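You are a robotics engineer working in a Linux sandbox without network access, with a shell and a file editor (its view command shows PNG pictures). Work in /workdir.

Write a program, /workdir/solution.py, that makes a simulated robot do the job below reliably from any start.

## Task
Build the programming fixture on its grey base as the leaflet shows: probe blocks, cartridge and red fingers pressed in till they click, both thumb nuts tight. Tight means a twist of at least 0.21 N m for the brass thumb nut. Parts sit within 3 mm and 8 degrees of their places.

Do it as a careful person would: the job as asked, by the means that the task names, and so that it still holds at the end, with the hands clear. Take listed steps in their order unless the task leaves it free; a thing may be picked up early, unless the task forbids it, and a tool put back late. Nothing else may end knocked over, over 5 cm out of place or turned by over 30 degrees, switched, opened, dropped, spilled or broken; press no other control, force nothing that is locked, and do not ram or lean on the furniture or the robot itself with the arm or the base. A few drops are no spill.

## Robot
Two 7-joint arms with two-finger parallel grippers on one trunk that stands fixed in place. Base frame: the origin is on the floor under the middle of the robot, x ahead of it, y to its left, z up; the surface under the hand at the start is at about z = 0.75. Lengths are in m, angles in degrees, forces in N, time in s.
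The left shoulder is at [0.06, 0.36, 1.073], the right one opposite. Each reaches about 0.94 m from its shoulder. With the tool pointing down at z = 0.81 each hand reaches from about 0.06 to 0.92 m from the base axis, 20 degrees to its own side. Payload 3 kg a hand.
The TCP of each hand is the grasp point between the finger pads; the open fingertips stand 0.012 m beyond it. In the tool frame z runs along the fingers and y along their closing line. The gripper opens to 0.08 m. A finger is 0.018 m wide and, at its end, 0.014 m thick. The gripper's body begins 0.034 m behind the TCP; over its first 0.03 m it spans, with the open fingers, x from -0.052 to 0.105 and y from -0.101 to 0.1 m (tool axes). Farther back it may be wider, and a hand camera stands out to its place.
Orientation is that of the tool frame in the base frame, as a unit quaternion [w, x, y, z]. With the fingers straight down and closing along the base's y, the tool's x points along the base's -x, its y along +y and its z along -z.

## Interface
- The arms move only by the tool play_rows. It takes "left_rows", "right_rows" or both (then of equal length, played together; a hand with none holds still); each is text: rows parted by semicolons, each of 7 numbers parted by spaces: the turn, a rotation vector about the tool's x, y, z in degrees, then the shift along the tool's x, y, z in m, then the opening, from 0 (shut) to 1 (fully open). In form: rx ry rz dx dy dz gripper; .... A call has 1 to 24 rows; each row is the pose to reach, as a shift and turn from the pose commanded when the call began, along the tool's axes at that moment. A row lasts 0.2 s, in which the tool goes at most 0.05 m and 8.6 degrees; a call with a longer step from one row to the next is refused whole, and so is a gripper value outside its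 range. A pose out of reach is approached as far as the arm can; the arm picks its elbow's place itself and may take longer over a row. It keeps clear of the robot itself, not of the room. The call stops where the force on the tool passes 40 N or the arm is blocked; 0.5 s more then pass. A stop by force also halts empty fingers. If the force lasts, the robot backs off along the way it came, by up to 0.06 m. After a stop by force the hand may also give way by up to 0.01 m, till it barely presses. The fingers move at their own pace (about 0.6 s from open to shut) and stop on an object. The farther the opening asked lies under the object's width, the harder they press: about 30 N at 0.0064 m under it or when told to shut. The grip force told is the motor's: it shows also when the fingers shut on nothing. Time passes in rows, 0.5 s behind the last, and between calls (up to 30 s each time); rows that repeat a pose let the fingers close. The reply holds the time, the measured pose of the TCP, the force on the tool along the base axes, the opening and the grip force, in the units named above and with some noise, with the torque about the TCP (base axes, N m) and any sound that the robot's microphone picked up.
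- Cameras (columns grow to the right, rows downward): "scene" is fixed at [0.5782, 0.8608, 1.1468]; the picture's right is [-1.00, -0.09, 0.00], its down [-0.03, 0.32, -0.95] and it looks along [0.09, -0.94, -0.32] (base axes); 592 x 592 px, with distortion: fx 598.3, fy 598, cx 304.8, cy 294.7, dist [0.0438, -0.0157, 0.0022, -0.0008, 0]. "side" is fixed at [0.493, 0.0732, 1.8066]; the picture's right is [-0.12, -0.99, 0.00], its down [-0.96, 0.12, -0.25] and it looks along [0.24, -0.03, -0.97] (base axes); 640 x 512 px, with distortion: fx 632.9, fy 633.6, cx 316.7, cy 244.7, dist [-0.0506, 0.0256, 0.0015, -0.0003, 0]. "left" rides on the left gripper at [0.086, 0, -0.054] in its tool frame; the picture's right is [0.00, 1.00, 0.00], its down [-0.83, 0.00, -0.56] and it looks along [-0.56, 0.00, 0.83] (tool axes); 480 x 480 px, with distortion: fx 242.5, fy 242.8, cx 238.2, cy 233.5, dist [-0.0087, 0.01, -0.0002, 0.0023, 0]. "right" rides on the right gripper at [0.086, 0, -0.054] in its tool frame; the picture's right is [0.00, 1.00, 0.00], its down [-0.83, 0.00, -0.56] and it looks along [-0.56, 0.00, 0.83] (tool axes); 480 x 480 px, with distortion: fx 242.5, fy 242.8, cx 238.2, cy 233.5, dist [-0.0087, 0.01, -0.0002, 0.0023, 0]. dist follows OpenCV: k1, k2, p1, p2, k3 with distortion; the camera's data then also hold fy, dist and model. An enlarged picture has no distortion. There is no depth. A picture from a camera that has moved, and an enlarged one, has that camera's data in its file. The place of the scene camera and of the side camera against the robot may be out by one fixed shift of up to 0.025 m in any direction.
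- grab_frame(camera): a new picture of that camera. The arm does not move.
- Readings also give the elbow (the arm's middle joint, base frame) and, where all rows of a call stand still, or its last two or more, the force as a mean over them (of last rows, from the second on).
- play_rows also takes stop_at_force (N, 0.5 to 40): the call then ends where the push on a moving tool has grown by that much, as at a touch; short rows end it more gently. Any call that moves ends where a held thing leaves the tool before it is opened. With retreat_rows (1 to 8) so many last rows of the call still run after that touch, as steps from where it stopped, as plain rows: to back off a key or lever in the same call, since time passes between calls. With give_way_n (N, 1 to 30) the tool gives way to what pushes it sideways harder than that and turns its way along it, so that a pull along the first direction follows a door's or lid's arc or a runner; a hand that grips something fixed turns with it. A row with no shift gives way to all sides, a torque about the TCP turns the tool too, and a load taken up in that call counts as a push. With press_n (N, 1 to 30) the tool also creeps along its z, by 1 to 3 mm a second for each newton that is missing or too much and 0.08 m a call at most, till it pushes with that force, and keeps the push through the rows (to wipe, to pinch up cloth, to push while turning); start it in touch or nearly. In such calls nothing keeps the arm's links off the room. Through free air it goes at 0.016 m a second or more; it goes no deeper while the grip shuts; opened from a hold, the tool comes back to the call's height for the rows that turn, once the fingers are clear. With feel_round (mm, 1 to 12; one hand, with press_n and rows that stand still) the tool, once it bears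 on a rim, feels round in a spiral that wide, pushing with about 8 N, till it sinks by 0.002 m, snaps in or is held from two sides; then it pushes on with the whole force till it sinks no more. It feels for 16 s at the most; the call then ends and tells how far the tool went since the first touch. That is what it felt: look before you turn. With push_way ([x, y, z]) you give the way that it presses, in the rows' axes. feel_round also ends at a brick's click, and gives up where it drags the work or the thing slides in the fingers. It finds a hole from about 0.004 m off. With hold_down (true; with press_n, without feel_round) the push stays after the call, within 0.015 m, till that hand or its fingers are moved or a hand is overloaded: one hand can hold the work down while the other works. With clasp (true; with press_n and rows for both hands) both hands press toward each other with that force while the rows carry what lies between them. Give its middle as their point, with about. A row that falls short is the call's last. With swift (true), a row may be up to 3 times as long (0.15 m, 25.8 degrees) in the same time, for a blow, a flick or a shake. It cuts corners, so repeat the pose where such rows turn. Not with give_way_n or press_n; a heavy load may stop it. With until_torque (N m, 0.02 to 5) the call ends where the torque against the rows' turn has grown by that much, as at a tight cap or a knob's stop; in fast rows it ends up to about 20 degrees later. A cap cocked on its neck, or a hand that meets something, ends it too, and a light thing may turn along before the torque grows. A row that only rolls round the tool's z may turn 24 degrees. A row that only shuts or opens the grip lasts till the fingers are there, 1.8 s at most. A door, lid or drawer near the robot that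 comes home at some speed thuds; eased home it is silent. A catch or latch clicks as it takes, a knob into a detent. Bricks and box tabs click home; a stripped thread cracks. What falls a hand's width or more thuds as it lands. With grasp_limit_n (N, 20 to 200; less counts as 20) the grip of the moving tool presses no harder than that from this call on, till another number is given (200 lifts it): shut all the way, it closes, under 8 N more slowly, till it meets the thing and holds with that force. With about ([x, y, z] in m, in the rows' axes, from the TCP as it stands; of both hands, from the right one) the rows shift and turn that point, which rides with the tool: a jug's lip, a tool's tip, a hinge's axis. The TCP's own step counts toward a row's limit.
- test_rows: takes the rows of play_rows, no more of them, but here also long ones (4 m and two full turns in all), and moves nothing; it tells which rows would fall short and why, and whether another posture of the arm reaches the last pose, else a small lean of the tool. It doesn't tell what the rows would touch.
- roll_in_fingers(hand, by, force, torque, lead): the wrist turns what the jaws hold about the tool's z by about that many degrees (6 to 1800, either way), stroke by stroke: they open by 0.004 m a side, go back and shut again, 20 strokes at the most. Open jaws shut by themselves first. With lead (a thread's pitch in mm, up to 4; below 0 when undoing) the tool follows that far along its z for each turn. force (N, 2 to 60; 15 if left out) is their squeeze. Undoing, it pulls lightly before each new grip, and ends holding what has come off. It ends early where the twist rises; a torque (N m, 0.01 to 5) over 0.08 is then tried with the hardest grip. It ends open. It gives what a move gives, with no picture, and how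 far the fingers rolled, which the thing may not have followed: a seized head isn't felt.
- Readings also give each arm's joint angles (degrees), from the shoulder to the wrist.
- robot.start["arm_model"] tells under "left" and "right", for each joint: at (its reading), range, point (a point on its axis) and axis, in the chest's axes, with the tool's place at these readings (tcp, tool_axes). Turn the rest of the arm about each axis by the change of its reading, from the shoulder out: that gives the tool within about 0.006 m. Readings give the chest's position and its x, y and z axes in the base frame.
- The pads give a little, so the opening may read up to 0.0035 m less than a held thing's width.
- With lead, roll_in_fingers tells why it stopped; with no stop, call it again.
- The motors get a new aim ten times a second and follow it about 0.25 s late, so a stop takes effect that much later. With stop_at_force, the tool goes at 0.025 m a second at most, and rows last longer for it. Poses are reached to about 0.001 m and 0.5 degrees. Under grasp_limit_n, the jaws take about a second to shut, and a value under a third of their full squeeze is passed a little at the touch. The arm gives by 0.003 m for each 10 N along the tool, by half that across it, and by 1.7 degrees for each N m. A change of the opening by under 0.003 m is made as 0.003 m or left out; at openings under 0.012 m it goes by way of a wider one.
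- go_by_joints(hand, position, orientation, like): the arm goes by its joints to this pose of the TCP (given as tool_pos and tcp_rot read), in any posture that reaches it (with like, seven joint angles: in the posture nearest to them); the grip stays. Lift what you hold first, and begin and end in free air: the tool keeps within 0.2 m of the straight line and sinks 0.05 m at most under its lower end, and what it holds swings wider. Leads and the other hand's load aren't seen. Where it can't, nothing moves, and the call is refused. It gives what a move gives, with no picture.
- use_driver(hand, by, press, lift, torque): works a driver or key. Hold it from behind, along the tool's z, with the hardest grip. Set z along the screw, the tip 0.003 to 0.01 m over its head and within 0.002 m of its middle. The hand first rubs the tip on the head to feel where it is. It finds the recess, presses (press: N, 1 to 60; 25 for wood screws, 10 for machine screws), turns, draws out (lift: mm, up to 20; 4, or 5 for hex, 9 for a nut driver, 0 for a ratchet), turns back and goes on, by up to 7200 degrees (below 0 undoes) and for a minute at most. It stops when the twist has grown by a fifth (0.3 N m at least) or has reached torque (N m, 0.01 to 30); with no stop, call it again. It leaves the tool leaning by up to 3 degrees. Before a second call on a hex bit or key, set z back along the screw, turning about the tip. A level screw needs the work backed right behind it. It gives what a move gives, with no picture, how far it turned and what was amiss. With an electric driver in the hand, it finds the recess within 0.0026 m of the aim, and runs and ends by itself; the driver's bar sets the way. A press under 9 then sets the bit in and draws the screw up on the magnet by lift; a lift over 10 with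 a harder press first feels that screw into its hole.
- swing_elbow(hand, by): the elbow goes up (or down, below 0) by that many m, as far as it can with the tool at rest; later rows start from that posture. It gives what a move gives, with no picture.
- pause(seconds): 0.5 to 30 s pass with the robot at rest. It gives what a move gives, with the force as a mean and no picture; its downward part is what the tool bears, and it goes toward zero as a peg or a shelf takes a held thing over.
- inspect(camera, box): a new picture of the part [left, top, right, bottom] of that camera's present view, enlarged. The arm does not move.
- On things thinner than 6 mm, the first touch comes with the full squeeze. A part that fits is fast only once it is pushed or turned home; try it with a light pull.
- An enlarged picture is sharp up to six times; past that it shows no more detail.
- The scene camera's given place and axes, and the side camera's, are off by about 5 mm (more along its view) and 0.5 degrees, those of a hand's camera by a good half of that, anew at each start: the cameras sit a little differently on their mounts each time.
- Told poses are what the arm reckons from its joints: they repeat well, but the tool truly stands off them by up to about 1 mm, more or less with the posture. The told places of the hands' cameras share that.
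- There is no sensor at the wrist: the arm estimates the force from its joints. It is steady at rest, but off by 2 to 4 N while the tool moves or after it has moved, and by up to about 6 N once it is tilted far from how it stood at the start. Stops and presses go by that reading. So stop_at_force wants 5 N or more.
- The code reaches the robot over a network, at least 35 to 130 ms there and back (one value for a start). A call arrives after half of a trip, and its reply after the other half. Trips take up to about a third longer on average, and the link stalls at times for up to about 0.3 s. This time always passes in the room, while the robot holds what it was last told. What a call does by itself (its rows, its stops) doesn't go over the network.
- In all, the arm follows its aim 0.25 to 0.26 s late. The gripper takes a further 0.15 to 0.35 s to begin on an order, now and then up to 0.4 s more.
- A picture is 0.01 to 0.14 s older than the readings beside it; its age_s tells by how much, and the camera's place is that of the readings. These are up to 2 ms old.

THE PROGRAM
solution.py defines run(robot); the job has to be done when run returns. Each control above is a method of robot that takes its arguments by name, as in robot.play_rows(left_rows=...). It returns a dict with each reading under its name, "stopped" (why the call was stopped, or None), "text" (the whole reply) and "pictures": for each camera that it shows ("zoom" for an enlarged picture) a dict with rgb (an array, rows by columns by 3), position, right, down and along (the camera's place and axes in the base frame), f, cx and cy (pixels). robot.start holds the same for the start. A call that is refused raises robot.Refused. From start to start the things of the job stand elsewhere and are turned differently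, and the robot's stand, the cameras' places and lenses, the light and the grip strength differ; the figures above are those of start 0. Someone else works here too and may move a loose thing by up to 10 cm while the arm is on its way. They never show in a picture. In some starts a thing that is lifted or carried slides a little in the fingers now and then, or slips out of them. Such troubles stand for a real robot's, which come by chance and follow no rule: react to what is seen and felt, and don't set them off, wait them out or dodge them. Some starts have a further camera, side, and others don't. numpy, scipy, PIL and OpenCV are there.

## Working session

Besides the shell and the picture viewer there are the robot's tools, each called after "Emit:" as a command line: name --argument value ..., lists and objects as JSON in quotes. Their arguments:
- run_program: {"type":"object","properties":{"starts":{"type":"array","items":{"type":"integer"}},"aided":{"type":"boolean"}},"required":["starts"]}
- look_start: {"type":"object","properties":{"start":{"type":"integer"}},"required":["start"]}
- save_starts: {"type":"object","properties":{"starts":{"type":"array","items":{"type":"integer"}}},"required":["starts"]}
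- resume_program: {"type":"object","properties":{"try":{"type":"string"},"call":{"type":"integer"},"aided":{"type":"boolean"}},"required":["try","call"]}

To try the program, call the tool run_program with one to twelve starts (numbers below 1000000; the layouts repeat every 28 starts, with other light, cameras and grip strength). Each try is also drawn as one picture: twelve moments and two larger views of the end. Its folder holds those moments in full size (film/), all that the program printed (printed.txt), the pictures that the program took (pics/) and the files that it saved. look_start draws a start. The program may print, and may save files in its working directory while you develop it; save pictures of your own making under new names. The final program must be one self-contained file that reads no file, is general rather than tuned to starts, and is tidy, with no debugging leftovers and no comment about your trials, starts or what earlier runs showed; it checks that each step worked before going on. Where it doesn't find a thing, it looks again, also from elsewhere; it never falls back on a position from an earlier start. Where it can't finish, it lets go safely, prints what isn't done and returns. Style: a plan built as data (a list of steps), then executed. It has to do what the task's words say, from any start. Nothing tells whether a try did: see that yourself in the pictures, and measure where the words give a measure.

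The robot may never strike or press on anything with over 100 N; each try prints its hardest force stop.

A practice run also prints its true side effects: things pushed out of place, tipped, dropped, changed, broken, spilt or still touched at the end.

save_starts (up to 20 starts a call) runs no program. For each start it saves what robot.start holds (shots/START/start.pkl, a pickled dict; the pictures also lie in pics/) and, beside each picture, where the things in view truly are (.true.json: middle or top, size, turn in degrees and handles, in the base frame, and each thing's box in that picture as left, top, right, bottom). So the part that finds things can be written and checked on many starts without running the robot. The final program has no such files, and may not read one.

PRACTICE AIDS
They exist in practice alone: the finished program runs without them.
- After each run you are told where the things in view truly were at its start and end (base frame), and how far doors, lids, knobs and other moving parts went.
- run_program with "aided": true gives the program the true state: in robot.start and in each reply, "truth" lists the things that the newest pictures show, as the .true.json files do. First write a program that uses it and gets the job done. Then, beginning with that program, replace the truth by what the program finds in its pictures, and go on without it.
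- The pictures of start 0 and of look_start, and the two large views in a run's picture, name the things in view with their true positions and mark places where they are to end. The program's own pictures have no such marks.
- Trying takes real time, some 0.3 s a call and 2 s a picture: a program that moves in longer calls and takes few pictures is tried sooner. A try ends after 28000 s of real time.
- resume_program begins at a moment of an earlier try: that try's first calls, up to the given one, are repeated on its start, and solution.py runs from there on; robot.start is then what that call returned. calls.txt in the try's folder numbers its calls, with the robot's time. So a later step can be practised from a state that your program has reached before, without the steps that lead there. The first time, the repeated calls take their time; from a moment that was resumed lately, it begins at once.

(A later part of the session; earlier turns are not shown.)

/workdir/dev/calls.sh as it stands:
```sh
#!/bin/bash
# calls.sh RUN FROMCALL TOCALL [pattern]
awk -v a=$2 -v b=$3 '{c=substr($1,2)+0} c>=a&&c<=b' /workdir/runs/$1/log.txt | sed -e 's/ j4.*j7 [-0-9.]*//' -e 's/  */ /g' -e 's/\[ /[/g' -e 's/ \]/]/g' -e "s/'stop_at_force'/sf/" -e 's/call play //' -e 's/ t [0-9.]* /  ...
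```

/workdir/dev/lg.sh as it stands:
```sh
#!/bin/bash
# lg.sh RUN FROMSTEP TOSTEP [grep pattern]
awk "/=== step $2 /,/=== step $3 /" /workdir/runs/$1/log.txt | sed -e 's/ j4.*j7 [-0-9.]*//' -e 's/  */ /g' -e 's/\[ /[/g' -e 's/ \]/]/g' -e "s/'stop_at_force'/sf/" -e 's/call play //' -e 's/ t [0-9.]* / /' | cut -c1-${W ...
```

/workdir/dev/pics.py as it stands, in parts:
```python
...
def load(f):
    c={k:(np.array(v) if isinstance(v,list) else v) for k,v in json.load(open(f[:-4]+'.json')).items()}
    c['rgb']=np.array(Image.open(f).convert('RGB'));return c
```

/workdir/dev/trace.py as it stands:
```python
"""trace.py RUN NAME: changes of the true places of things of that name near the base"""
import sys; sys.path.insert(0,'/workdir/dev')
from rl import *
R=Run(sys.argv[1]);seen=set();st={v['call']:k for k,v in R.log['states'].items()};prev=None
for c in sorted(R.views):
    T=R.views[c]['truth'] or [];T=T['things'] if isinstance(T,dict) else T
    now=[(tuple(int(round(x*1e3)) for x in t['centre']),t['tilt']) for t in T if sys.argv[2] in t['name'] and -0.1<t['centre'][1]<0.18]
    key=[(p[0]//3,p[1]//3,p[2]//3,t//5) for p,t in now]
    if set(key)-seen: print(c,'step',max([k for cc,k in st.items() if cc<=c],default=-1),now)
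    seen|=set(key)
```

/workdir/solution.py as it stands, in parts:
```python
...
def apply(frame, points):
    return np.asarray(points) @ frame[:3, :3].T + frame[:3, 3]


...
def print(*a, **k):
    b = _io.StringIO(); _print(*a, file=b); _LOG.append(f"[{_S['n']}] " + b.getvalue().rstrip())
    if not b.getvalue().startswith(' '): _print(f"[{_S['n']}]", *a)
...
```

Emit:
run_program --starts '[10,11,12,13,14,15,16,17,18,19]' --aided true

```text
start 10: the program ran to its end; ended at 896 s after 813 calls; force stops 0; side effects: none; picture: runs/019_start10/film.png
truly, at the start (base frame, m): cream nest plate middle [0.675, 0.304, 0.769], turned -78.0 degrees; orange pressure bar middle [0.778, 0.326, 0.77], turned -78.0 degrees; short white sleeve middle [0.85, 0.421, 0.761], turned -78.0 degrees; long black sleeve middle [0.861, 0.37, 0.766], turned -78.0 degrees; short white sleeve middle [0.872, 0.32, 0.761], turned -78.0 degrees; long black sleeve middle [0.883, 0.269, 0.766], turned -78.0 degrees; steel locating pin middle [0.799, -0.201, 0.782], turned -87.0 degrees; steel locating pin middle [0.801, -0.241, 0.782], turned -87.0 degrees; steel locating pin middle [0.803, -0.281, 0.782], turned -87.0 degrees; steel locating pin middle [0.805, -0.321, 0.782], turned -87.0 degrees; brown probe block middle [0.654, -0.087, 0.762], turned -50.0 degrees; red pressure finger middle [0.807, -0.361, 0.773], turned -87.0 degrees; brass thumb nut middle [0.622, -0.173, 0.757], turned -85.0 degrees; brown probe block middle [0.713, -0.298, 0.762], turned -108.0 degrees; red pressure finger middle [0.808, -0.401, 0.773], turned -87.0 degrees; brass thumb nut middle [0.617, -0.313, 0.757], turned -61.0 degrees
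truly, at the end (base frame, m): cream nest plate middle [0.77, 0.041, 0.797], turned -90.0 degrees; orange pressure bar middle [0.778, 0.326, 0.77], turned -78.0 degrees; short white sleeve middle [0.769, 0.122, 0.787], turned -111.0 degrees; long black sleeve middle [0.861, 0.37, 0.766], turned -78.0 degrees; short white sleeve middle [0.769, -0.042, 0.787], turned -116.0 degrees; long black sleeve middle [0.883, 0.269, 0.766], turned -78.0 degrees; steel locating pin middle [0.796, 0.009, 0.785], turned 172.0 degrees; steel locating pin middle [0.776, 0.081, 0.802], turned -160.0 degrees; steel locating pin middle [0.751, 0.082, 0.802], turned -95.0 degrees; steel locating pin middle [0.708, 0.079, 0.785], turned -69.0 degrees; brown probe block middle [0.77, 0.072, 0.793], turned -89.0 degrees; red pressure finger middle [0.807, -0.361, 0.773], turned -87.0 degrees; brass thumb nut middle [0.622, -0.173, 0.757], turned -85.0 degrees; brown probe block middle [0.77, 0.008, 0.793], turned -90.0 degrees; red pressure finger middle [0.808, -0.401, 0.773], turned -87.0 degrees; brass thumb nut middle [0.617, -0.313, 0.757], turned -61.0 degrees
[517] the locating pin does not sit in its place
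[618] no locating pin is to be found
[651] no locating pin is to be found
[684] no locating pin is to be found
[716] no locating pin is to be found
[748] no locating pin is to be found
[780] no locating pin is to be found
[812] no locating pin is to be found
[812] gave up
real 639

start 11: the program ran to its end; ended at 227 s after 190 calls; force stops 0; side effects: none; picture: runs/019_start11/film.png
truly, at the start (base frame, m): cream nest plate middle [0.673, 0.399, 0.769], turned -105.0 degrees; orange pressure bar middle [0.774, 0.372, 0.77], turned -105.0 degrees; short white sleeve middle [0.882, 0.423, 0.761], turned -105.0 degrees; long black sleeve middle [0.868, 0.373, 0.766], turned -105.0 degrees; short white sleeve middle [0.854, 0.323, 0.761], turned -105.0 degrees; long black sleeve middle [0.841, 0.273, 0.766], turned -105.0 degrees; steel locating pin middle [0.795, -0.207, 0.782], turned -90.0 degrees; steel locating pin middle [0.795, -0.247, 0.782], turned -90.0 degrees; steel locating pin middle [0.795, -0.287, 0.782], turned -90.0 degrees; steel locating pin middle [0.795, -0.327, 0.782], turned -90.0 degrees; brown probe block middle [0.713, -0.118, 0.762], turned -88.0 degrees; red pressure finger middle [0.795, -0.367, 0.773], turned -90.0 degrees; brass thumb nut middle [0.623, -0.167, 0.757], turned -82.0 degrees; brown probe block middle [0.675, -0.27, 0.762], turned -73.0 degrees; red pressure finger middle [0.795, -0.407, 0.773], turned -90.0 degrees; brass thumb nut middle [0.562, -0.165, 0.757], turned -121.0 degrees
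truly, at the end (base frame, m): cream nest plate middle [0.673, 0.399, 0.769], turned -105.0 degrees; orange pressure bar middle [0.774, 0.372, 0.77], turned -105.0 degrees; short white sleeve middle [0.882, 0.423, 0.761], turned -105.0 degrees; long black sleeve middle [0.868, 0.373, 0.766], turned -105.0 degrees; short white sleeve middle [0.854, 0.323, 0.761], turned -105.0 degrees; long black sleeve middle [0.841, 0.273, 0.766], turned -105.0 degrees; steel locating pin middle [0.795, -0.207, 0.782], turned -90.0 degrees; steel locating pin middle [0.795, -0.247, 0.782], turned -90.0 degrees; steel locating pin middle [0.795, -0.287, 0.782], turned -90.0 degrees; steel locating pin middle [0.795, -0.327, 0.782], turned -90.0 degrees; brown probe block middle [0.77, 0.072, 0.793], turned -90.0 degrees; red pressure finger middle [0.795, -0.367, 0.773], turned -90.0 degrees; brass thumb nut middle [0.623, -0.167, 0.757], turned -82.0 degrees; brown probe block middle [0.675, -0.27, 0.762], turned -73.0 degrees; red pressure finger middle [0.795, -0.407, 0.773], turned -90.0 degrees; brass thumb nut middle [0.562, -0.165, 0.757], turned -121.0 degrees
[188] no hand can bring the probe block to its place
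[188] no hand can bring the probe block to its place
[188] no hand can bring the probe block to its place
[188] no hand can bring the probe block to its place
[188] no hand can bring the probe block to its place
[188] no hand can bring the probe block to its place
[188] no hand can bring the probe block to its place
[188] gave up
real 147

start 12: the program ran to its end; ended at 905 s after 841 calls; force stops 1, the hardest at 41 N; side effects: none; picture: runs/019_start12/film.png
truly, at the start (base frame, m): cream nest plate middle [0.642, 0.371, 0.769], turned -94.0 degrees; orange pressure bar middle [0.747, 0.364, 0.77], turned -94.0 degrees; short white sleeve middle [0.842, 0.437, 0.761], turned -94.0 degrees; long black sleeve middle [0.839, 0.385, 0.766], turned -94.0 degrees; short white sleeve middle [0.836, 0.333, 0.761], turned -94.0 degrees; long black sleeve middle [0.832, 0.281, 0.766], turned -94.0 degrees; steel locating pin middle [0.825, -0.179, 0.782], turned -86.0 degrees; steel locating pin middle [0.828, -0.219, 0.782], turned -86.0 degrees; steel locating pin middle [0.83, -0.259, 0.782], turned -86.0 degrees; steel locating pin middle [0.833, -0.298, 0.782], turned -86.0 degrees; brown probe block middle [0.725, -0.147, 0.762], turned -75.0 degrees; red pressure finger middle [0.836, -0.338, 0.773], turned -86.0 degrees; brass thumb nut middle [0.677, -0.141, 0.757], turned -84.0 degrees; brown probe block middle [0.747, -0.287, 0.762], turned -94.0 degrees; red pressure finger middle [0.839, -0.378, 0.773], turned -86.0 degrees; brass thumb nut middle [0.588, -0.137, 0.757], turned -114.0 degrees
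truly, at the end (base frame, m): cream nest plate middle [0.77, 0.04, 0.797], turned -90.0 degrees; orange pressure bar middle [0.748, 0.364, 0.77], turned -94.0 degrees; short white sleeve middle [0.771, -0.042, 0.787], turned -101.0 degrees; long black sleeve middle [0.84, 0.385, 0.766], turned -94.0 degrees; short white sleeve middle [0.77, 0.122, 0.787], turned -111.0 degrees; long black sleeve middle [0.833, 0.281, 0.766], turned -94.0 degrees; steel locating pin middle [0.755, 0.071, 0.805], turned -164.0 degrees; steel locating pin middle [0.788, 0.081, 0.805], turned 161.0 degrees; steel locating pin middle [0.778, -0.004, 0.807], turned -63.0 degrees; steel locating pin middle [0.765, -0.007, 0.802], turned 14.0 degrees; brown probe block middle [0.77, 0.072, 0.793], turned -90.0 degrees; red pressure finger middle [0.836, -0.338, 0.773], turned -86.0 degrees; brass thumb nut middle [0.677, -0.141, 0.757], turned -84.0 degrees; brown probe block middle [0.77, 0.008, 0.793], turned -90.0 degrees; red pressure finger middle [0.839, -0.378, 0.773], turned -86.0 degrees; brass thumb nut middle [0.588, -0.137, 0.757], turned -114.0 degrees
[331] the left arm stopped: stopped in row 5 (left hand): the held thing left the tool; the commanded pose is now the measured one
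[332] the white sleeve slipped out of the fingers
[618] the locating pin does not sit in its place
[655] no locating pin is to be found
[692] no locating pin is to be found
[729] no locating pin is to be found
[766] no locating pin is to be found
[803] no locating pin is to be found
[840] no locating pin is to be found
[840] gave up
real 662

start 13: the program ran to its end; ended at 1315 s after 1041 calls; force stops 0; side effects: none; picture: runs/019_start13/film.png
truly, at the start (base frame, m): cream nest plate middle [0.636, 0.371, 0.769], turned -88.0 degrees; orange pressure bar middle [0.741, 0.374, 0.77], turned -88.0 degrees; short white sleeve middle [0.829, 0.455, 0.761], turned -88.0 degrees; long black sleeve middle [0.83, 0.403, 0.766], turned -88.0 degrees; short white sleeve middle [0.832, 0.351, 0.761], turned -88.0 degrees; long black sleeve middle [0.833, 0.299, 0.766], turned -88.0 degrees; steel locating pin middle [0.871, -0.137, 0.782], turned -106.0 degrees; steel locating pin middle [0.859, -0.176, 0.782], turned -106.0 degrees; steel locating pin middle [0.848, -0.214, 0.782], turned -106.0 degrees; steel locating pin middle [0.837, -0.252, 0.782], turned -106.0 degrees; brown probe block middle [0.667, -0.1, 0.762], turned -98.0 degrees; red pressure finger middle [0.825, -0.291, 0.773], turned -106.0 degrees; brass thumb nut middle [0.643, -0.222, 0.757], turned -114.0 degrees; brown probe block middle [0.62, -0.161, 0.762], turned -117.0 degrees; red pressure finger middle [0.814, -0.329, 0.773], turned -106.0 degrees; brass thumb nut middle [0.676, -0.281, 0.757], turned -103.0 degrees
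truly, at the end (base frame, m): cream nest plate middle [0.77, 0.039, 0.797], turned -90.0 degrees; orange pressure bar middle [0.77, 0.04, 0.828], turned -90.0 degrees; short white sleeve middle [0.769, -0.042, 0.787], turned -124.0 degrees; long black sleeve middle [0.77, 0.123, 0.812], turned -107.0 degrees; short white sleeve middle [0.77, 0.122, 0.787], turned -121.0 degrees; long black sleeve middle [0.77, -0.042, 0.812], turned -133.0 degrees; steel locating pin middle [0.75, 0.016, 0.802], turned -115.0 degrees; steel locating pin middle [0.79, -0.002, 0.802], turned -127.0 degrees; steel locating pin middle [0.79, 0.062, 0.802], turned -95.0 degrees; steel locating pin middle [0.749, 0.08, 0.802], turned -110.0 degrees; brown probe block middle [0.77, 0.072, 0.793], turned -90.0 degrees; red pressure finger middle [0.771, 0.072, 0.825], turned -108.0 degrees; brass thumb nut middle [0.77, 0.122, 0.839], turned -75.0 degrees; brown probe block middle [0.77, 0.008, 0.793], turned -91.0 degrees; red pressure finger middle [0.77, 0.008, 0.825], turned -78.0 degrees; brass thumb nut middle [0.77, -0.042, 0.839], turned -96.0 degrees
real 1011

start 14: the program ran to its end; ended at 1007 s after 865 calls; force stops 0; side effects: none; picture: runs/019_start14/film.png
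truly, at the start (base frame, m): cream nest plate middle [0.663, 0.266, 0.769], turned -65.0 degrees; orange pressure bar middle [0.759, 0.311, 0.77], turned -65.0 degrees; short white sleeve middle [0.807, 0.419, 0.761], turned -65.0 degrees; long black sleeve middle [0.829, 0.372, 0.766], turned -65.0 degrees; short white sleeve middle [0.851, 0.325, 0.761], turned -65.0 degrees; long black sleeve middle [0.873, 0.278, 0.766], turned -65.0 degrees; steel locating pin middle [0.807, -0.187, 0.782], turned -83.0 degrees; steel locating pin middle [0.812, -0.227, 0.782], turned -83.0 degrees; steel locating pin middle [0.817, -0.267, 0.782], turned -83.0 degrees; steel locating pin middle [0.822, -0.306, 0.782], turned -83.0 degrees; brown probe block middle [0.733, -0.191, 0.762], turned -65.0 degrees; red pressure finger middle [0.827, -0.346, 0.773], turned -83.0 degrees; brass thumb nut middle [0.672, -0.204, 0.757], turned -109.0 degrees; brown probe block middle [0.717, -0.272, 0.762], turned -119.0 degrees; red pressure finger middle [0.832, -0.386, 0.773], turned -83.0 degrees; brass thumb nut middle [0.624, -0.177, 0.757], turned -89.0 degrees
truly, at the end (base frame, m): cream nest plate middle [0.77, 0.04, 0.797], turned -90.0 degrees; orange pressure bar middle [0.759, 0.311, 0.77], turned -65.0 degrees; short white sleeve middle [0.77, 0.122, 0.787], turned -84.0 degrees; long black sleeve middle [0.829, 0.372, 0.766], turned -65.0 degrees; short white sleeve middle [0.77, -0.042, 0.787], turned -80.0 degrees; long black sleeve middle [0.873, 0.278, 0.766], turned -65.0 degrees; steel locating pin middle [0.79, -0.001, 0.802], turned -166.0 degrees; steel locating pin middle [0.803, 0.09, 0.785], turned 15.0 degrees; steel locating pin middle [0.768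, 0.084, 0.802], turned -65.0 degrees; steel locating pin middle [0.75, 0.08, 0.802], turned -68.0 degrees; brown probe block middle [0.77, 0.072, 0.793], turned -90.0 degrees; red pressure finger middle [0.827, -0.346, 0.773], turned -83.0 degrees; brass thumb nut middle [0.672, -0.204, 0.757], turned -109.0 degrees; brown probe block middle [0.77, 0.008, 0.793], turned -91.0 degrees; red pressure finger middle [0.832, -0.386, 0.773], turned -83.0 degrees; brass thumb nut middle [0.624, -0.177, 0.757], turned -89.0 degrees
[555] the locating pin does not sit in its place
[662] no locating pin is to be found
[695] no locating pin is to be found
[733] the locating pin is no longer where it was
[765] no locating pin is to be found
[798] no locating pin is to be found
[831] no locating pin is to be found
[864] no locating pin is to be found
[864] gave up
real 701

start 15: the program ran to its end; ended at 1317 s after 1066 calls; force stops 0; side effects: none; picture: runs/019_start15/film.png
truly, at the start (base frame, m): cream nest plate middle [0.639, 0.336, 0.769], turned -87.0 degrees; orange pressure bar middle [0.744, 0.342, 0.77], turned -87.0 degrees; short white sleeve middle [0.829, 0.424, 0.761], turned -87.0 degrees; long black sleeve middle [0.832, 0.372, 0.766], turned -87.0 degrees; short white sleeve middle [0.835, 0.321, 0.761], turned -87.0 degrees; long black sleeve middle [0.838, 0.269, 0.766], turned -87.0 degrees; steel locating pin middle [0.885, -0.185, 0.782], turned -115.0 degrees; steel locating pin middle [0.868, -0.222, 0.782], turned -115.0 degrees; steel locating pin middle [0.851, -0.258, 0.782], turned -115.0 degrees; steel locating pin middle [0.833, -0.294, 0.782], turned -115.0 degrees; brown probe block middle [0.66, -0.067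, 0.762], turned -80.0 degrees; red pressure finger middle [0.816, -0.33, 0.773], turned -115.0 degrees; brass thumb nut middle [0.687, -0.166, 0.757], turned -88.0 degrees; brown probe block middle [0.678, -0.219, 0.762], turned -125.0 degrees; red pressure finger middle [0.799, -0.366, 0.773], turned -115.0 degrees; brass thumb nut middle [0.623, -0.22, 0.757], turned -84.0 degrees
truly, at the end (base frame, m): cream nest plate middle [0.77, 0.04, 0.797], turned -90.0 degrees; orange pressure bar middle [0.77, 0.04, 0.828], turned -90.0 degrees; short white sleeve middle [0.77, -0.042, 0.787], turned -107.0 degrees; long black sleeve middle [0.77, -0.043, 0.812], turned -118.0 degrees; short white sleeve middle [0.77, 0.122, 0.787], turned -107.0 degrees; long black sleeve middle [0.77, 0.122, 0.812], turned -96.0 degrees; steel locating pin middle [0.79, 0.063, 0.802], turned -106.0 degrees; steel locating pin middle [0.791, -0.001, 0.802], turned -165.0 degrees; steel locating pin middle [0.75, 0.081, 0.802], turned -134.0 degrees; steel locating pin middle [0.751, 0.017, 0.802], turned -170.0 degrees; brown probe block middle [0.77, 0.072, 0.793], turned -90.0 degrees; red pressure finger middle [0.77, 0.072, 0.825], turned -90.0 degrees; brass thumb nut middle [0.77, 0.122, 0.839], turned -63.0 degrees; brown probe block middle [0.77, 0.008, 0.792], turned -90.0 degrees; red pressure finger middle [0.77, 0.008, 0.825], turned -91.0 degrees; brass thumb nut middle [0.77, -0.042, 0.839], turned -79.0 degrees
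real 1013

start 16: the program ran to its end; ended at 1316 s after 1035 calls; force stops 0; side effects: none; picture: runs/019_start16/film.png
truly, at the start (base frame, m): cream nest plate middle [0.616, 0.315, 0.769], turned -84.0 degrees; orange pressure bar middle [0.72, 0.327, 0.77], turned -84.0 degrees; short white sleeve middle [0.801, 0.414, 0.761], turned -84.0 degrees; long black sleeve middle [0.807, 0.363, 0.766], turned -84.0 degrees; short white sleeve middle [0.813, 0.311, 0.761], turned -84.0 degrees; long black sleeve middle [0.818, 0.259, 0.766], turned -84.0 degrees; steel locating pin middle [0.841, -0.145, 0.782], turned -83.0 degrees; steel locating pin middle [0.846, -0.185, 0.782], turned -83.0 degrees; steel locating pin middle [0.851, -0.225, 0.782], turned -83.0 degrees; steel locating pin middle [0.856, -0.264, 0.782], turned -83.0 degrees; brown probe block middle [0.637, -0.06, 0.762], turned -122.0 degrees; red pressure finger middle [0.861, -0.304, 0.773], turned -83.0 degrees; brass thumb nut middle [0.588, -0.209, 0.757], turned -66.0 degrees; brown probe block middle [0.688, -0.203, 0.762], turned -73.0 degrees; red pressure finger middle [0.866, -0.344, 0.773], turned -83.0 degrees; brass thumb nut middle [0.576, -0.27, 0.757], turned -67.0 degrees
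truly, at the end (base frame, m): cream nest plate middle [0.77, 0.04, 0.797], turned -90.0 degrees; orange pressure bar middle [0.77, 0.04, 0.828], turned -90.0 degrees; short white sleeve middle [0.77, -0.042, 0.787], turned -113.0 degrees; long black sleeve middle [0.77, 0.123, 0.812], turned -103.0 degrees; short white sleeve middle [0.77, 0.122, 0.787], turned -108.0 degrees; long black sleeve middle [0.77, -0.041, 0.812], turned -103.0 degrees; steel locating pin middle [0.75, 0.017, 0.802], turned -106.0 degrees; brown probe block middle [0.77, 0.072, 0.793], turned -90.0 degrees; red pressure finger middle [0.77, 0.072, 0.825], turned -53.0 degrees; brass thumb nut middle [0.77, 0.122, 0.839], turned -39.0 degrees; brown probe block middle [0.77, 0.008, 0.792], turned -90.0 degrees; red pressure finger middle [0.77, 0.008, 0.825], turned -57.0 degrees; brass thumb nut middle [0.77, -0.042, 0.839], turned -62.0 degrees; green firmware cartridge middle [0.818, 0.04, 0.795], turned -90.0 degrees; blue plate rest middle [0.703, 0.325, 0.758], turned -84.0 degrees
[532] the right arm stopped: stopped in row 5 (right hand): the held thing left the tool; the commanded pose is now the measured one
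[533] the locating pin slipped out of the fingers
real 1001

start 17: the program ran to its end; ended at 858 s after 763 calls; force stops 0; side effects: none; picture: runs/019_start17/film.png
truly, at the start (base frame, m): cream nest plate middle [0.652, 0.286, 0.769], turned -61.0 degrees; orange pressure bar middle [0.744, 0.337, 0.77], turned -61.0 degrees; short white sleeve middle [0.785, 0.448, 0.761], turned -61.0 degrees; long black sleeve middle [0.81, 0.403, 0.766], turned -61.0 degrees; short white sleeve middle [0.835, 0.357, 0.761], turned -61.0 degrees; long black sleeve middle [0.86, 0.312, 0.766], turned -61.0 degrees; steel locating pin middle [0.814, -0.173, 0.782], turned -95.0 degrees; steel locating pin middle [0.811, -0.213, 0.782], turned -95.0 degrees; steel locating pin middle [0.807, -0.253, 0.782], turned -95.0 degrees; steel locating pin middle [0.804, -0.293, 0.782], turned -95.0 degrees; brown probe block middle [0.648, -0.087, 0.762], turned -97.0 degrees; red pressure finger middle [0.801, -0.332, 0.773], turned -95.0 degrees; brass thumb nut middle [0.593, -0.205, 0.757], turned -54.0 degrees; brown probe block middle [0.673, -0.175, 0.762], turned -88.0 degrees; red pressure finger middle [0.797, -0.372, 0.773], turned -95.0 degrees; brass thumb nut middle [0.66, -0.319, 0.757], turned -100.0 degrees
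truly, at the end (base frame, m): cream nest plate middle [0.77, 0.041, 0.797], turned -90.0 degrees; orange pressure bar middle [0.744, 0.337, 0.77], turned -61.0 degrees; short white sleeve middle [0.77, -0.042, 0.787], turned -101.0 degrees; long black sleeve middle [0.81, 0.403, 0.766], turned -61.0 degrees; short white sleeve middle [0.77, 0.122, 0.787], turned -89.0 degrees; long black sleeve middle [0.86, 0.312, 0.766], turned -61.0 degrees; steel locating pin middle [0.755, 0.054, 0.805], turned -27.0 degrees; steel locating pin middle [0.813, -0.037, 0.785], turned -129.0 degrees; steel locating pin middle [0.791, 0.075, 0.805], turned -1.0 degrees; steel locating pin middle [0.715, 0.035, 0.785], turned 23.0 degrees; brown probe block middle [0.77, 0.072, 0.793], turned -91.0 degrees; red pressure finger middle [0.801, -0.333, 0.773], turned -95.0 degrees; brass thumb nut middle [0.593, -0.205, 0.757], turned -54.0 degrees; brown probe block middle [0.77, 0.008, 0.793], turned -90.0 degrees; red pressure finger middle [0.797, -0.372, 0.773], turned -95.0 degrees; brass thumb nut middle [0.66, -0.319, 0.757], turned -100.0 degrees
[558] the locating pin does not sit in its place
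[592] no locating pin is to be found
[626] no locating pin is to be found
[660] no locating pin is to be found
[694] no locating pin is to be found
[728] no locating pin is to be found
[762] no locating pin is to be found
[762] gave up
real 618

start 18: the program ran to its end; ended at 888 s after 828 calls; force stops 0; side effects: none; picture: runs/019_start18/film.png
truly, at the start (base frame, m): cream nest plate middle [0.626, 0.291, 0.769], turned -84.0 degrees; orange pressure bar middle [0.73, 0.301, 0.77], turned -84.0 degrees; short white sleeve middle [0.812, 0.388, 0.761], turned -84.0 degrees; long black sleeve middle [0.817, 0.336, 0.766], turned -84.0 degrees; short white sleeve middle [0.823, 0.284, 0.761], turned -84.0 degrees; long black sleeve middle [0.828, 0.232, 0.766], turned -84.0 degrees; steel locating pin middle [0.842, -0.208, 0.782], turned -92.0 degrees; steel locating pin middle [0.841, -0.248, 0.782], turned -92.0 degrees; steel locating pin middle [0.839, -0.288, 0.782], turned -92.0 degrees; steel locating pin middle [0.837, -0.328, 0.782], turned -92.0 degrees; brown probe block middle [0.677, -0.131, 0.762], turned -60.0 degrees; red pressure finger middle [0.836, -0.368, 0.773], turned -92.0 degrees; brass thumb nut middle [0.626, -0.218, 0.757], turned -122.0 degrees; brown probe block middle [0.749, -0.252, 0.762], turned -97.0 degrees; red pressure finger middle [0.834, -0.408, 0.773], turned -92.0 degrees; brass thumb nut middle [0.666, -0.321, 0.757], turned -119.0 degrees
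truly, at the end (base frame, m): cream nest plate middle [0.77, 0.04, 0.797], turned -90.0 degrees; orange pressure bar middle [0.73, 0.301, 0.77], turned -84.0 degrees; short white sleeve middle [0.77, 0.122, 0.787], turned -63.0 degrees; long black sleeve middle [0.817, 0.336, 0.766], turned -84.0 degrees; short white sleeve middle [0.77, -0.042, 0.787], turned -113.0 degrees; long black sleeve middle [0.828, 0.232, 0.766], turned -84.0 degrees; steel locating pin middle [0.797, 0.053, 0.805], turned 166.0 degrees; steel locating pin middle [0.79, 0.0, 0.802], turned -45.0 degrees; steel locating pin middle [0.75, 0.081, 0.802], turned -105.0 degrees; steel locating pin middle [0.738, 0.097, 0.785], turned 90.0 degrees; brown probe block middle [0.77, 0.072, 0.793], turned -90.0 degrees; red pressure finger middle [0.836, -0.368, 0.773], turned -92.0 degrees; brass thumb nut middle [0.626, -0.218, 0.757], turned -122.0 degrees; brown probe block middle [0.77, 0.008, 0.793], turned -90.0 degrees; red pressure finger middle [0.834, -0.408, 0.773], turned -92.0 degrees; brass thumb nut middle [0.666, -0.321, 0.757], turned -119.0 degrees
[201] the right arm stopped: stopped in row 12 (right hand): the held thing left the tool; the commanded pose is now the measured one
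[202] the cartridge slipped out of the fingers
[508] the locating pin does not sit in its place
[613] no locating pin is to be found
[648] no locating pin is to be found
[684] no locating pin is to be found
[720] no locating pin is to be found
[755] no locating pin is to be found
[791] no locating pin is to be found
[827] no locating pin is to be found
[827] gave up
real 655

start 19: the program ran to its end; ended at 875 s after 819 calls; force stops 0; side effects: none; picture: runs/019_start19/film.png
truly, at the start (base frame, m): cream nest plate middle [0.665, 0.371, 0.769], turned -103.0 degrees; orange pressure bar middle [0.768, 0.347, 0.77], turned -103.0 degrees; short white sleeve middle [0.873, 0.403, 0.761], turned -103.0 degrees; long black sleeve middle [0.861, 0.352, 0.766], turned -103.0 degrees; short white sleeve middle [0.849, 0.302, 0.761], turned -103.0 degrees; long black sleeve middle [0.837, 0.251, 0.766], turned -103.0 degrees; steel locating pin middle [0.809, -0.192, 0.782], turned -93.0 degrees; steel locating pin middle [0.807, -0.232, 0.782], turned -93.0 degrees; steel locating pin middle [0.806, -0.272, 0.782], turned -93.0 degrees; steel locating pin middle [0.804, -0.312, 0.782], turned -93.0 degrees; brown probe block middle [0.66, -0.172, 0.762], turned -75.0 degrees; red pressure finger middle [0.802, -0.352, 0.773], turned -93.0 degrees; brass thumb nut middle [0.571, -0.194, 0.757], turned -69.0 degrees; brown probe block middle [0.725, -0.142, 0.762], turned -81.0 degrees; red pressure finger middle [0.8, -0.392, 0.773], turned -93.0 degrees; brass thumb nut middle [0.617, -0.3, 0.757], turned -116.0 degrees
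truly, at the end (base frame, m): cream nest plate middle [0.769, 0.039, 0.797], turned -90.0 degrees; orange pressure bar middle [0.768, 0.347, 0.77], turned -103.0 degrees; short white sleeve middle [0.77, -0.042, 0.787], turned -125.0 degrees; long black sleeve middle [0.861, 0.352, 0.766], turned -103.0 degrees; short white sleeve middle [0.77, 0.121, 0.787], turned -125.0 degrees; long black sleeve middle [0.837, 0.251, 0.766], turned -103.0 degrees; steel locating pin middle [0.812, -0.016, 0.785], turned 81.0 degrees; steel locating pin middle [0.78, 0.047, 0.805], turned 165.0 degrees; steel locating pin middle [0.765, 0.081, 0.807], turned -87.0 degrees; steel locating pin middle [0.749, 0.081, 0.802], turned -90.0 degrees; brown probe block middle [0.77, 0.072, 0.793], turned -91.0 degrees; red pressure finger middle [0.802, -0.352, 0.773], turned -93.0 degrees; brass thumb nut middle [0.571, -0.194, 0.757], turned -69.0 degrees; brown probe block middle [0.77, 0.008, 0.792], turned -90.0 degrees; red pressure finger middle [0.8, -0.392, 0.773], turned -93.0 degrees; brass thumb nut middle [0.617, -0.3, 0.757], turned -116.0 degrees
[519] the locating pin does not sit in its place
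[620] no locating pin is to be found
[653] no locating pin is to be found
[686] no locating pin is to be found
[719] no locating pin is to be found
[752] no locating pin is to be found
[785] no locating pin is to be found
[818] no locating pin is to be found
[818] gave up
real 624
```

```bash
cd /workdir; for s in 10 12 14 17 18 19; do echo == $s; python3 dev/trace.py 019_start$s pin | cut -c1-170 | awk '/\), (2[0-9]|[3-9][0-9]|1[0-9][0-9])\.0\)/ && !f {print p2; print p1; print; f=1} {p2=p1;p1=$0}'; done
```

```text
== 10
== 12
== 14
== 17
== 18
== 19
```

```bash
cd /workdir; python3 dev/trace.py 019_start10 pin | cut -c1-170 | head -14;  dev/calls.sh 019_start10 500 517
```

```text
411 step 6 [((790, 63, 860), 2)]
414 step 6 [((791, 63, 821), 2)]
426 step 6 [((789, 63, 807), 1)]
432 step 7 [((790, 63, 802), 0)]
453 step 7 [((791, -1, 859), 2), ((790, 63, 802), 0)]
456 step 7 [((790, -1, 822), 2), ((790, 63, 802), 0)]
467 step 7 [((790, -1, 808), 2), ((790, 63, 802), 0)]
473 step 8 [((790, -1, 802), 0), ((790, 63, 802), 0)]
495 step 8 [((790, -1, 802), 0), ((790, 63, 802), 0), ((752, 81, 860), 1)]
498 step 8 [((790, -1, 802), 0), ((790, 63, 802), 0), ((752, 80, 822), 1)]
510 step 8 [((790, -1, 802), 0), ((790, 63, 802), 0), ((751, 81, 808), 0)]
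516 step 8 [((796, 9, 785), 90), ((776, 81, 802), 90), ((708, 79, 785), 90)]
569 step 8 [((796, 9, 785), 90), ((776, 81, 802), 90), ((750, 81, 822), 1), ((708, 79, 785), 90)]
586 step 9 [((796, 9, 785), 90), ((776, 81, 802), 90), ((751, 82, 802), 0), ((708, 79, 785), 90)]
[500] r 1 {sf: 12} [748.6 80.4 825.6] F [1.8, 0.8, -2.8] o 0.0074 42.5
[501] r 1 {sf: 12} [748. 81.3 826.5] F [1.5, 1.0, -2.9] o 0.0074 43.3
[502] r 1 {sf: 12} [748.2 81.4 825.2] F [1.7, 0.2, -2.8] o 0.0074 43.0
[503] r 1 {sf: 12} [748.6 80.4 826.8] F [1.1, 0.4, -2.4] o 0.0074 43.1
[504] r 1 {sf: 12} [748.5 80.5 826.6] F [1.2, 0.6, -2.3] o 0.0074 43.1
[505] r 1 {sf: 12} [749.2 81.5 825.3] F [1.4, 0.3, -2.0] o 0.0074 43.1
[506] r 1 {sf: 12} [748.1 81.3 826.6] F [1.5, 0.7, -1.9] o 0.0074 43.7
[507] r 1 {sf: 12} [748.6 80.3 825.3] F [1.5, 0.7, -2.0] o 0.0074 42.5
[508] r 1 {sf: 12} [748.7 81.2 825.6] F [1.3, 1.4, -2.5] o 0.0074 43.4
[509] r 4 {sf: 7} [749.2 81.1 822.1] F [1.5, 1.9, -2.0] o 0.0074 42.9
[510] fit#160 check_load locating pin 1 q=0.99 [751.09 81.55 809.82] tilt 0.0 d [-0. -0. -0.] [0. 0. -0.] true-err [0.09 0.55 1.82] tilt 0
[510] fit#161 check_load locating pin 1 q=0.93 [750.11 81.53 810.36] tilt 2.0 d [0.8 -0.03 -0.79] [-0.08 -2.04 0.02] true-err [-0.89 0.53 2.36] tilt 0
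[510] height 6.6 of 5.8 nudge [0. 0. 0.] off [0.55 0.24]
[511] fit#162 tipped nest plate 1 q=0.99 [770.29 40.59 798.64] tilt 0.4 d [-0.4 0.02 0.26] [0.4 0. 0.01] true-err [0.29 0.59 1.64] tilt 0
[511] fit#163 tipped nest plate 1 q=0.98 [770.15 40.6 798.71] tilt 0.4 d [-0.4 -0.37 -0.29] [4.37 0. 0.01] true-err [0.15 0.6 1.71] tilt 0
[511] fit#164 tipped nest plate 1 q=0.99 [770.17 40.6 798.7] tilt 0.4 d [-0.4 0.14 -0.29] [-3.62 0. 0.01] true-err [0.17 0.6 1.7] tilt 0
[511] fit#165 tipped nest plate 1 q=0.63 [771.09 40.45 799.92] tilt 7.8 d [-0.26 0.2 0.17] [1.16 0. -0.64] true-err [1.09 0.45 2.92] tilt 0
[511] fit#166 tipped nest plate 1 q=0.70 [770.47 40.75 799.54] tilt 2.8 d [-0.55 0.8 -0.21] [-6.22 0. -0.03] true-err [0.47 0.75 2.54] tilt 0
[512] r 4 [749.3 80.8 818.7] F [1.2, 2.6, -1.8] o 0.0074 43.1
[513] r 3 [749.3 80.8 818.7] F [1.1, 2.5, -1.8] o 0.0146 0.1
[514] r 5 [749.2 80.6 863.2] F [-0.3, -0.1, -2.0] o 0.0146 0.0
[516] fit#167 confirm locating pin 1 q=0.29 [751.9 82.66 803.14] tilt 0.0 d [-0.03 0.06 -0.04] [0. -0. 0.] true-err [-24.1 1.66 1.14] tilt 90
[516] confirm 0.29 1.91
[517] fit#168 confirm locating pin 1 q=0.34 [747.51 82.68 807.43] tilt 0.6 d [-0.26 -0.01 0.26] [-0.64 -0.12 -0.01] true-err [-28.49 1.68 5.43] tilt 90
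[517] the locating pin does not sit in its place
```

```bash
cd /workdir; dev/lg.sh 019_start10 8 9 route; for s in 12 14 17 18 19; do echo == $s; python3 dev/trace.py 019_start$s pin | cut -c1-170 | awk '/\), ([1-9][0-9]|1[0-9][0-9])\)/ && !f {print p1; print; f=1} {p2=p1;p1=$0}'; done
cat > dev/r_pin.py <<'EOF'
import numpy as np
from scipy.spatial.transform import Rotation as Ro
def run(robot):
    S='right'; st=dict(r=robot.pause(seconds=0.5), g=0.0)
    def show(tag):
        r=robot.grab_frame(camera=S); t=r['truth']; t=t['things'] if isinstance(t,dict) else t
        print(tag, np.round(np.array(st['r'][S+'_tool_pos'])*1e3,1), st['r'][S+'_force'], st['r'][S+'_opening'], [(x['name'][-5:],[round(c*1e3) for c in x['centre']], x['tilt']) for x in t if ('pin' in x['name'] or 'nest' in x['name']) and x['centre'][1]>-0.1])
    def go(d,n=1,g=None):
        if g is not None: st['g']=g
        w,*v=st['r'][S+'_tcp_rot']; l=Ro.from_quat([*v,w]).inv().apply(np.array(d)*1e-3)
        st['r']=robot.play_rows(**{S+'_rows':';'.join('0 0 0 %.5f %.5f %.5f %.4f'%(*(l*(k+1)/n),st['g']) for k in range(n))})
    show('start')
    go((0,0,-3),4); show('down')
    go((0,0,0),3,0.18); show('open')
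    for k in range(3):
        go((0,0,4),2); show('up')
EOF
cp dev/r_pin.py solution.py
```

```text
[473] route [805.66 -321.64 783.18] right cost 1.3 width 0.009000000000000001 lean 16 yaw -0 -> -0 slack 30 at [-0. -1.93 23.04]
[546] route [803.7 -281.69 783.18] right cost 1.2 width 0.009000000000000001 lean 16 yaw 10 -> -0 slack 30 at [0.34 -1.9 23.04]
== 12
611 step 9 [((750, 81, 802), 0), ((790, 64, 802), 0), ((790, -1, 802), 0), ((750, 17, 808), 0)]
617 step 9 [((755, 71, 805), 90), ((788, 81, 805), 90), ((778, -4, 807), 180), ((765, -7, 802), 93)]
== 14
548 step 8 [((789, -1, 802), 0), ((789, 63, 802), 0), ((749, 81, 807), 0)]
554 step 8 [((790, -1, 802), 0), ((803, 90, 785), 90), ((768, 84, 802), 90)]
== 17
551 step 9 [((749, 82, 802), 0), ((789, 0, 802), 0), ((789, 64, 802), 0), ((750, 17, 808), 1)]
557 step 9 [((755, 54, 805), 90), ((813, -37, 785), 90), ((791, 75, 805), 90), ((715, 35, 785), 90)]
== 18
501 step 8 [((791, 63, 802), 0), ((791, -1, 802), 0), ((751, 81, 807), 1)]
507 step 8 [((797, 56, 805), 90), ((790, 0, 802), 0), ((738, 97, 785), 90)]
== 19
512 step 8 [((791, -2, 802), 0), ((790, 62, 802), 0), ((751, 80, 808), 0)]
518 step 8 [((812, -16, 785), 90), ((780, 47, 805), 90), ((765, 81, 807), 180)]
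```

Emit:
resume_program --try "019_start10" --call 511 --aided true

```text
start 10: the program ran to its end; ended at 563 s after 12 calls; force stops 0; side effects: none; picture: runs/020_start10/film.png
truly, at the start (base frame, m): cream nest plate middle [0.675, 0.304, 0.769], turned -78.0 degrees; orange pressure bar middle [0.778, 0.326, 0.77], turned -78.0 degrees; short white sleeve middle [0.85, 0.421, 0.761], turned -78.0 degrees; long black sleeve middle [0.861, 0.37, 0.766], turned -78.0 degrees; short white sleeve middle [0.872, 0.32, 0.761], turned -78.0 degrees; long black sleeve middle [0.883, 0.269, 0.766], turned -78.0 degrees; steel locating pin middle [0.799, -0.201, 0.782], turned -87.0 degrees; steel locating pin middle [0.801, -0.241, 0.782], turned -87.0 degrees; steel locating pin middle [0.803, -0.281, 0.782], turned -87.0 degrees; steel locating pin middle [0.805, -0.321, 0.782], turned -87.0 degrees; brown probe block middle [0.654, -0.087, 0.762], turned -50.0 degrees; red pressure finger middle [0.807, -0.361, 0.773], turned -87.0 degrees; brass thumb nut middle [0.622, -0.173, 0.757], turned -85.0 degrees; brown probe block middle [0.713, -0.298, 0.762], turned -108.0 degrees; red pressure finger middle [0.808, -0.401, 0.773], turned -87.0 degrees; brass thumb nut middle [0.617, -0.313, 0.757], turned -61.0 degrees
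truly, at the end (base frame, m): cream nest plate middle [0.77, 0.041, 0.797], turned -90.0 degrees; orange pressure bar middle [0.778, 0.326, 0.77], turned -78.0 degrees; short white sleeve middle [0.77, 0.123, 0.787], turned -111.0 degrees; long black sleeve middle [0.861, 0.37, 0.766], turned -78.0 degrees; short white sleeve middle [0.77, -0.042, 0.787], turned -115.0 degrees; long black sleeve middle [0.883, 0.269, 0.766], turned -78.0 degrees; steel locating pin middle [0.78, -0.004, 0.802], turned -74.0 degrees; steel locating pin middle [0.781, 0.061, 0.804], turned -29.0 degrees; steel locating pin middle [0.803, -0.281, 0.782], turned -87.0 degrees; steel locating pin middle [0.75, 0.082, 0.802], turned -75.0 degrees; brown probe block middle [0.77, 0.072, 0.793], turned -90.0 degrees; red pressure finger middle [0.807, -0.361, 0.773], turned -87.0 degrees; brass thumb nut middle [0.622, -0.173, 0.757], turned -85.0 degrees; brown probe block middle [0.77, 0.008, 0.793], turned -90.0 degrees; red pressure finger middle [0.808, -0.401, 0.773], turned -87.0 degrees; brass thumb nut middle [0.617, -0.313, 0.757], turned -61.0 degrees
start [749.1  80.9 821.7] [1.5, 1.7, -2.0] 0.0074 [('plate', [770, 40, 797], 0), ('g pin', [790, -1, 802], 0), ('g pin', [790, 63, 802], 0), ('g pin', [751, 81, 808], 0)]
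down [749.3  80.8 818.6] [1.1, 2.1, -2.0] 0.0074 [('plate', [771, 40, 797], 0), ('g pin', [790, -1, 802], 0), ('g pin', [791, 63, 802], 0), ('g pin', [751, 81, 805], 0)]
open [749.3  80.8 818.7] [1.2, 2.4, -1.8] 0.0146 [('plate', [770, 41, 797], 0), ('g pin', [780, -4, 802], 95), ('g pin', [781, 61, 804], 111), ('g pin', [750, 82, 802], 0)]
up [749.2  80.7 822.2] [0.3, 1.4, -1.1] 0.0146 [('plate', [770, 41, 797], 0), ('g pin', [780, -4, 802], 95), ('g pin', [781, 61, 804], 111), ('g pin', [750, 82, 802], 0)]
up [749.3  80.9 826.8] [0.4, 1.3, -0.9] 0.0146 [('plate', [770, 41, 797], 0), ('g pin', [780, -4, 802], 95), ('g pin', [781, 61, 804], 111), ('g pin', [750, 82, 802], 0)]
up [749.1  80.6 829.8] [1.0, 2.3, -1.7] 0.0146 [('plate', [770, 41, 797], 0), ('g pin', [780, -4, 802], 95), ('g pin', [781, 61, 804], 111), ('g pin', [750, 82, 802], 0)]
```

```bash
cd /workdir; for s in 10 12 13 14 15 16 17 18 19; do echo == $s; dev/lg.sh 019_start$s 8 10 | grep -E "route|\] r 4 \[|confirm [01]" | cut -c1-110 | head -6; done
```

```text
== 10
[473] route [805.66 -321.64 783.18] right cost 1.3 width 0.009000000000000001 lean 16 yaw -0 -> -0 slack 30 at
[491] r 4 [803.2 -321.3 884.] F [-0.7, 0.5, -2.1] o 0.0074 42.7
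[512] r 4 [749.3 80.8 818.7] F [1.2, 2.6, -1.8] o 0.0074 43.1
[516] confirm 0.29 1.91
[546] route [803.7 -281.69 783.18] right cost 1.2 width 0.009000000000000001 lean 16 yaw 10 -> -0 slack 30 at 
[562] r 4 [800.4 -281.6 883.8] F [-0.4, -1.1, -2.2] o 0.0074 43.3
== 12
[537] route [825.04 -179.04 781.38] right cost 1.1 width 0.009000000000000001 lean 16 yaw 10 -> 0 slack 31 at 
[555] r 4 [822.2 -179.8 884.] F [1.1, 0.1, 0.0] o 0.0076 40.2 ['stops so far: 1, the hardest at 41 N']
[574] r 4 [747.5 81.6 818.4] F [0.0, 0.8, 1.2] o 0.0076 39.7 ['stops so far: 1, the hardest at 41 N']
[578] confirm 0.92 0.3
[578] route [833.91 -298.75 781.38] right cost 0.7 width 0.009000000000000001 lean 4 yaw -0 -> -40 slack 25 at
[596] r 4 [833.1 -297.9 882.4] F [0.9, -0.2, 0.8] o 0.0077 39.8 ['stops so far: 1, the hardest at 41 N']
== 13
[518] route [837.5 -253.18 781.73] right cost 1.2 width 0.009000000000000001 lean 16 yaw -0 -> -0 slack 31 at 
[536] r 4 [834.4 -251.5 882.8] F [-0.9, 1.1, -0.8] o 0.0078 37.3
[557] r 4 [748. 80.2 817.9] F [-0.2, 1.3, 1.8] o 0.0076 37.0
[561] confirm 0.94 0.27
[561] route [871.79 -137.85 781.73] right cost 1.9 width 0.009000000000000001 lean 20 yaw 10 -> 0 slack 75 at 
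[579] r 4 [868.2 -137.4 883.] F [0.6, 0.2, -0.6] o 0.0074 37.2
== 14
[512] route [817.76 -267.46 782.69] right cost 0.9 width 0.009000000000000001 lean 12 yaw 10 -> 10 slack 25 at
[530] r 4 [815.3 -266.9 880.8] F [-4.3, -0.3, 0.3] o 0.0078 29.0
[550] r 4 [747.2 81. 816.] F [-2.5, 0.6, 2.9] o 0.0078 28.5
[554] confirm 0.33 2.7
[585] route [822.7 -307.22 782.69] right cost 1.0 width 0.009000000000000001 lean 12 yaw 0 -> 10 slack 25 at [
[604] r 4 [820. -305.9 880.3] F [-4.1, 1.6, 0.7] o 0.008 28.8
== 15
[495] route [851.35 -257.36 781.76] right cost 1.2 width 0.009000000000000001 lean 16 yaw 9 -> 0 slack 31 at [
[515] r 4 [849.3 -258.1 882.5] F [-2.0, -0.4, 0.3] o 0.0078 43.8
[535] r 4 [748.9 81.2 817.3] F [-1.7, 0.0, -0.1] o 0.0078 44.5
[539] confirm 0.9 0.47
[539] route [834.17 -293.5 781.76] right cost 0.8 width 0.009000000000000001 lean 4 yaw 10 -> -40 slack 24 at 
[557] r 4 [832.8 -293.7 882.3] F [-1.8, -1.1, -1.7] o 0.0078 43.6
== 16
[473] route [856.5 -264.06 781.53] right cost 1.2 width 0.009000000000000001 lean 16 yaw 10 -> 0 slack 31 at [
[493] r 4 [854.6 -264.4 882.3] F [-1.0, -0.2, 1.4] o 0.0078 26.4
[512] r 4 [749.1 81.5 817.2] F [0.2, -0.8, 1.8] o 0.0078 27.4
[516] confirm 0.84 0.25
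[516] route [841.63 -144.99 781.53] right cost 0.9 width 0.009000000000000001 lean 12 yaw 20 -> -10 slack 51 a
[537] route [840.58 -145.44 781.53] right cost 0.9 width 0.009000000000000001 lean 12 yaw 20 -> -10 slack 51 a
== 17
[473] route [813.77 -173.15 782.57] right cost 1.1 width 0.009000000000000001 lean 12 yaw 10 -> 10 slack 24 at
[495] r 4 [811.7 -173.7 883.5] F [0.4, 0.1, -1.0] o 0.0075 34.2
[513] r 4 [747.9 81.5 817.9] F [0.7, 0.8, 0.3] o 0.0075 33.8
[517] confirm 0.81 0.3
[517] route [804.08 -292.68 782.57] right cost 0.6 width 0.009000000000000001 lean 4 yaw 9 -> -40 slack 24 at 
[535] r 4 [803.7 -293.9 881.3] F [0.4, -0.4, 0.3] o 0.0078 33.6
== 18
[463] route [837.92 -327.72 782.] right cost 1.3 width 0.009000000000000001 lean 16 yaw 0 -> -0 slack 30 at [-
[482] r 4 [835.4 -328.1 882.3] F [-1.0, 1.2, 0.3] o 0.0078 35.0
[503] r 4 [748.6 80.4 816.8] F [-0.7, 0.7, 0.1] o 0.0078 35.3
[507] confirm 0.17 1.26
[539] route [839.45 -287.78 782.] right cost 1.3 width 0.009000000000000001 lean 16 yaw 10 -> -0 slack 30 at [
[556] r 4 [836.6 -287.9 883.9] F [-1.6, 1.8, -0.8] o 0.0078 35.8
== 19
[480] route [805.54 -271.6 782.26] right cost 1.2 width 0.009000000000000001 lean 16 yaw 10 -> 0 slack 31 at [
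[499] r 4 [804.1 -272.9 884.5] F [0.4, 1.0, 0.8] o 0.0078 34.1
[514] r 4 [749.7 80.5 819.1] F [-0.2, 1.5, 1.4] o 0.0078 34.3
[518] confirm 0.31 0.93
[549] route [803.62 -311.57 782.26] right cost 1.2 width 0.009000000000000001 lean 16 yaw 0 -> 0 slack 31 at [
[566] r 4 [802. -311.5 883.2] F [-0.5, 0.2, 0.5] o 0.0078 33.4
```

```bash
cd /workdir; cat > dev/r_pin.py <<'EOF'
import numpy as np
from scipy.spatial.transform import Rotation as Ro
VARIANTS = __V__
def run(robot):
    S='right'; st=dict(r=robot.pause(seconds=0.5), g=0.0)
    P=lambda: np.array(st['r'][S+'_tool_pos'])*1e3
    def pins():
        r=robot.grab_frame(camera=S); t=r['truth']; t=t['things'] if isinstance(t,dict) else t
        return [([round(c*1e3) for c in x['centre']], x['tilt'], round(x.get('turn',x.get('yaw',0)) or 0)) for x in t if 'pin' in x['name'] and x['centre'][1]>-0.1]
    def go(d,n=1,g=None,**kw):
        if g is not None: st['g']=g
        w,*v=st['r'][S+'_tcp_rot']; l=Ro.from_quat([*v,w]).inv().apply(np.array(d)*1e-3)
        gs=st['g'] if np.ndim(st['g']) else [st['g']]*n; n=len(gs); st['g']=gs[-1]
        st['r']=robot.play_rows(**{S+'_rows':';'.join('0 0 0 %.5f %.5f %.5f %.4f'%(*(l*(k+1)/n),gs[k]) for k in range(n))},**kw)
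    home=P()-(0,0,6); z=home[2]
    for h,lim,op,n in VARIANTS:
        out=[]
        for k in range(n):
            go(home*(1,1,0)+(0,0,z+h)-P(),4,grasp_limit_n=lim); hh=P()[2]-z; f=st['r'][S+'_grasp_force']
            go((0,0,0),3,op); p=pins(); out.append(f"{hh:.1f}/{f:.0f}:{','.join(str(x[2]) for x in p)}")
            if any(x[1]>10 or x[0][2]>803 for x in p): print(h,lim,op,*out,'FAIL',p); return
            go(home-P(),2); z=P()[2]; go((0,0,0),3,0,grasp_limit_n=lim)
        print(h,lim,op,*out)
EOF
sed 's/__V__/[(0.8,20,0.18,10),(0.8,200,0.18,10),(3,20,0.18,10),(3,200,0.18,10)]/' dev/r_pin.py > solution.py; python3 -c "
import json,glob;print(json.load(open(glob.glob('shots/0/pics/*side.true.json')[0])).__repr__()[:600])"
```

```text
{'time_s': 0.0, 'things': [{'name': 'cream nest plate', 'centre': [0.658, 0.295, 0.769], 'size': [0.192, 0.056, 0.006], 'yaw': -85.0, 'tilt': 0, 'foot_top_z': [0.766, 0.772], 'box': [109, 285, 233, 338]}, {'name': 'orange pressure bar', 'centre': [0.763, 0.304, 0.77], 'size': [0.192, 0.03, 0.008], 'yaw': -85.0, 'tilt': 0, 'foot_top_z': [0.766, 0.774], 'box': [101, 232, 219, 274]}, {'name': 'short white sleeve', 'centre': [0.846, 0.39, 0.761], 'size': [0.018, 0.018, 0.014], 'yaw': -85.0, 'tilt': 0, 'foot_top_z': [0.754, 0.768], 'box': [102, 208, 115, 220]}, {'name': 'long black sleeve', 'centre
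```

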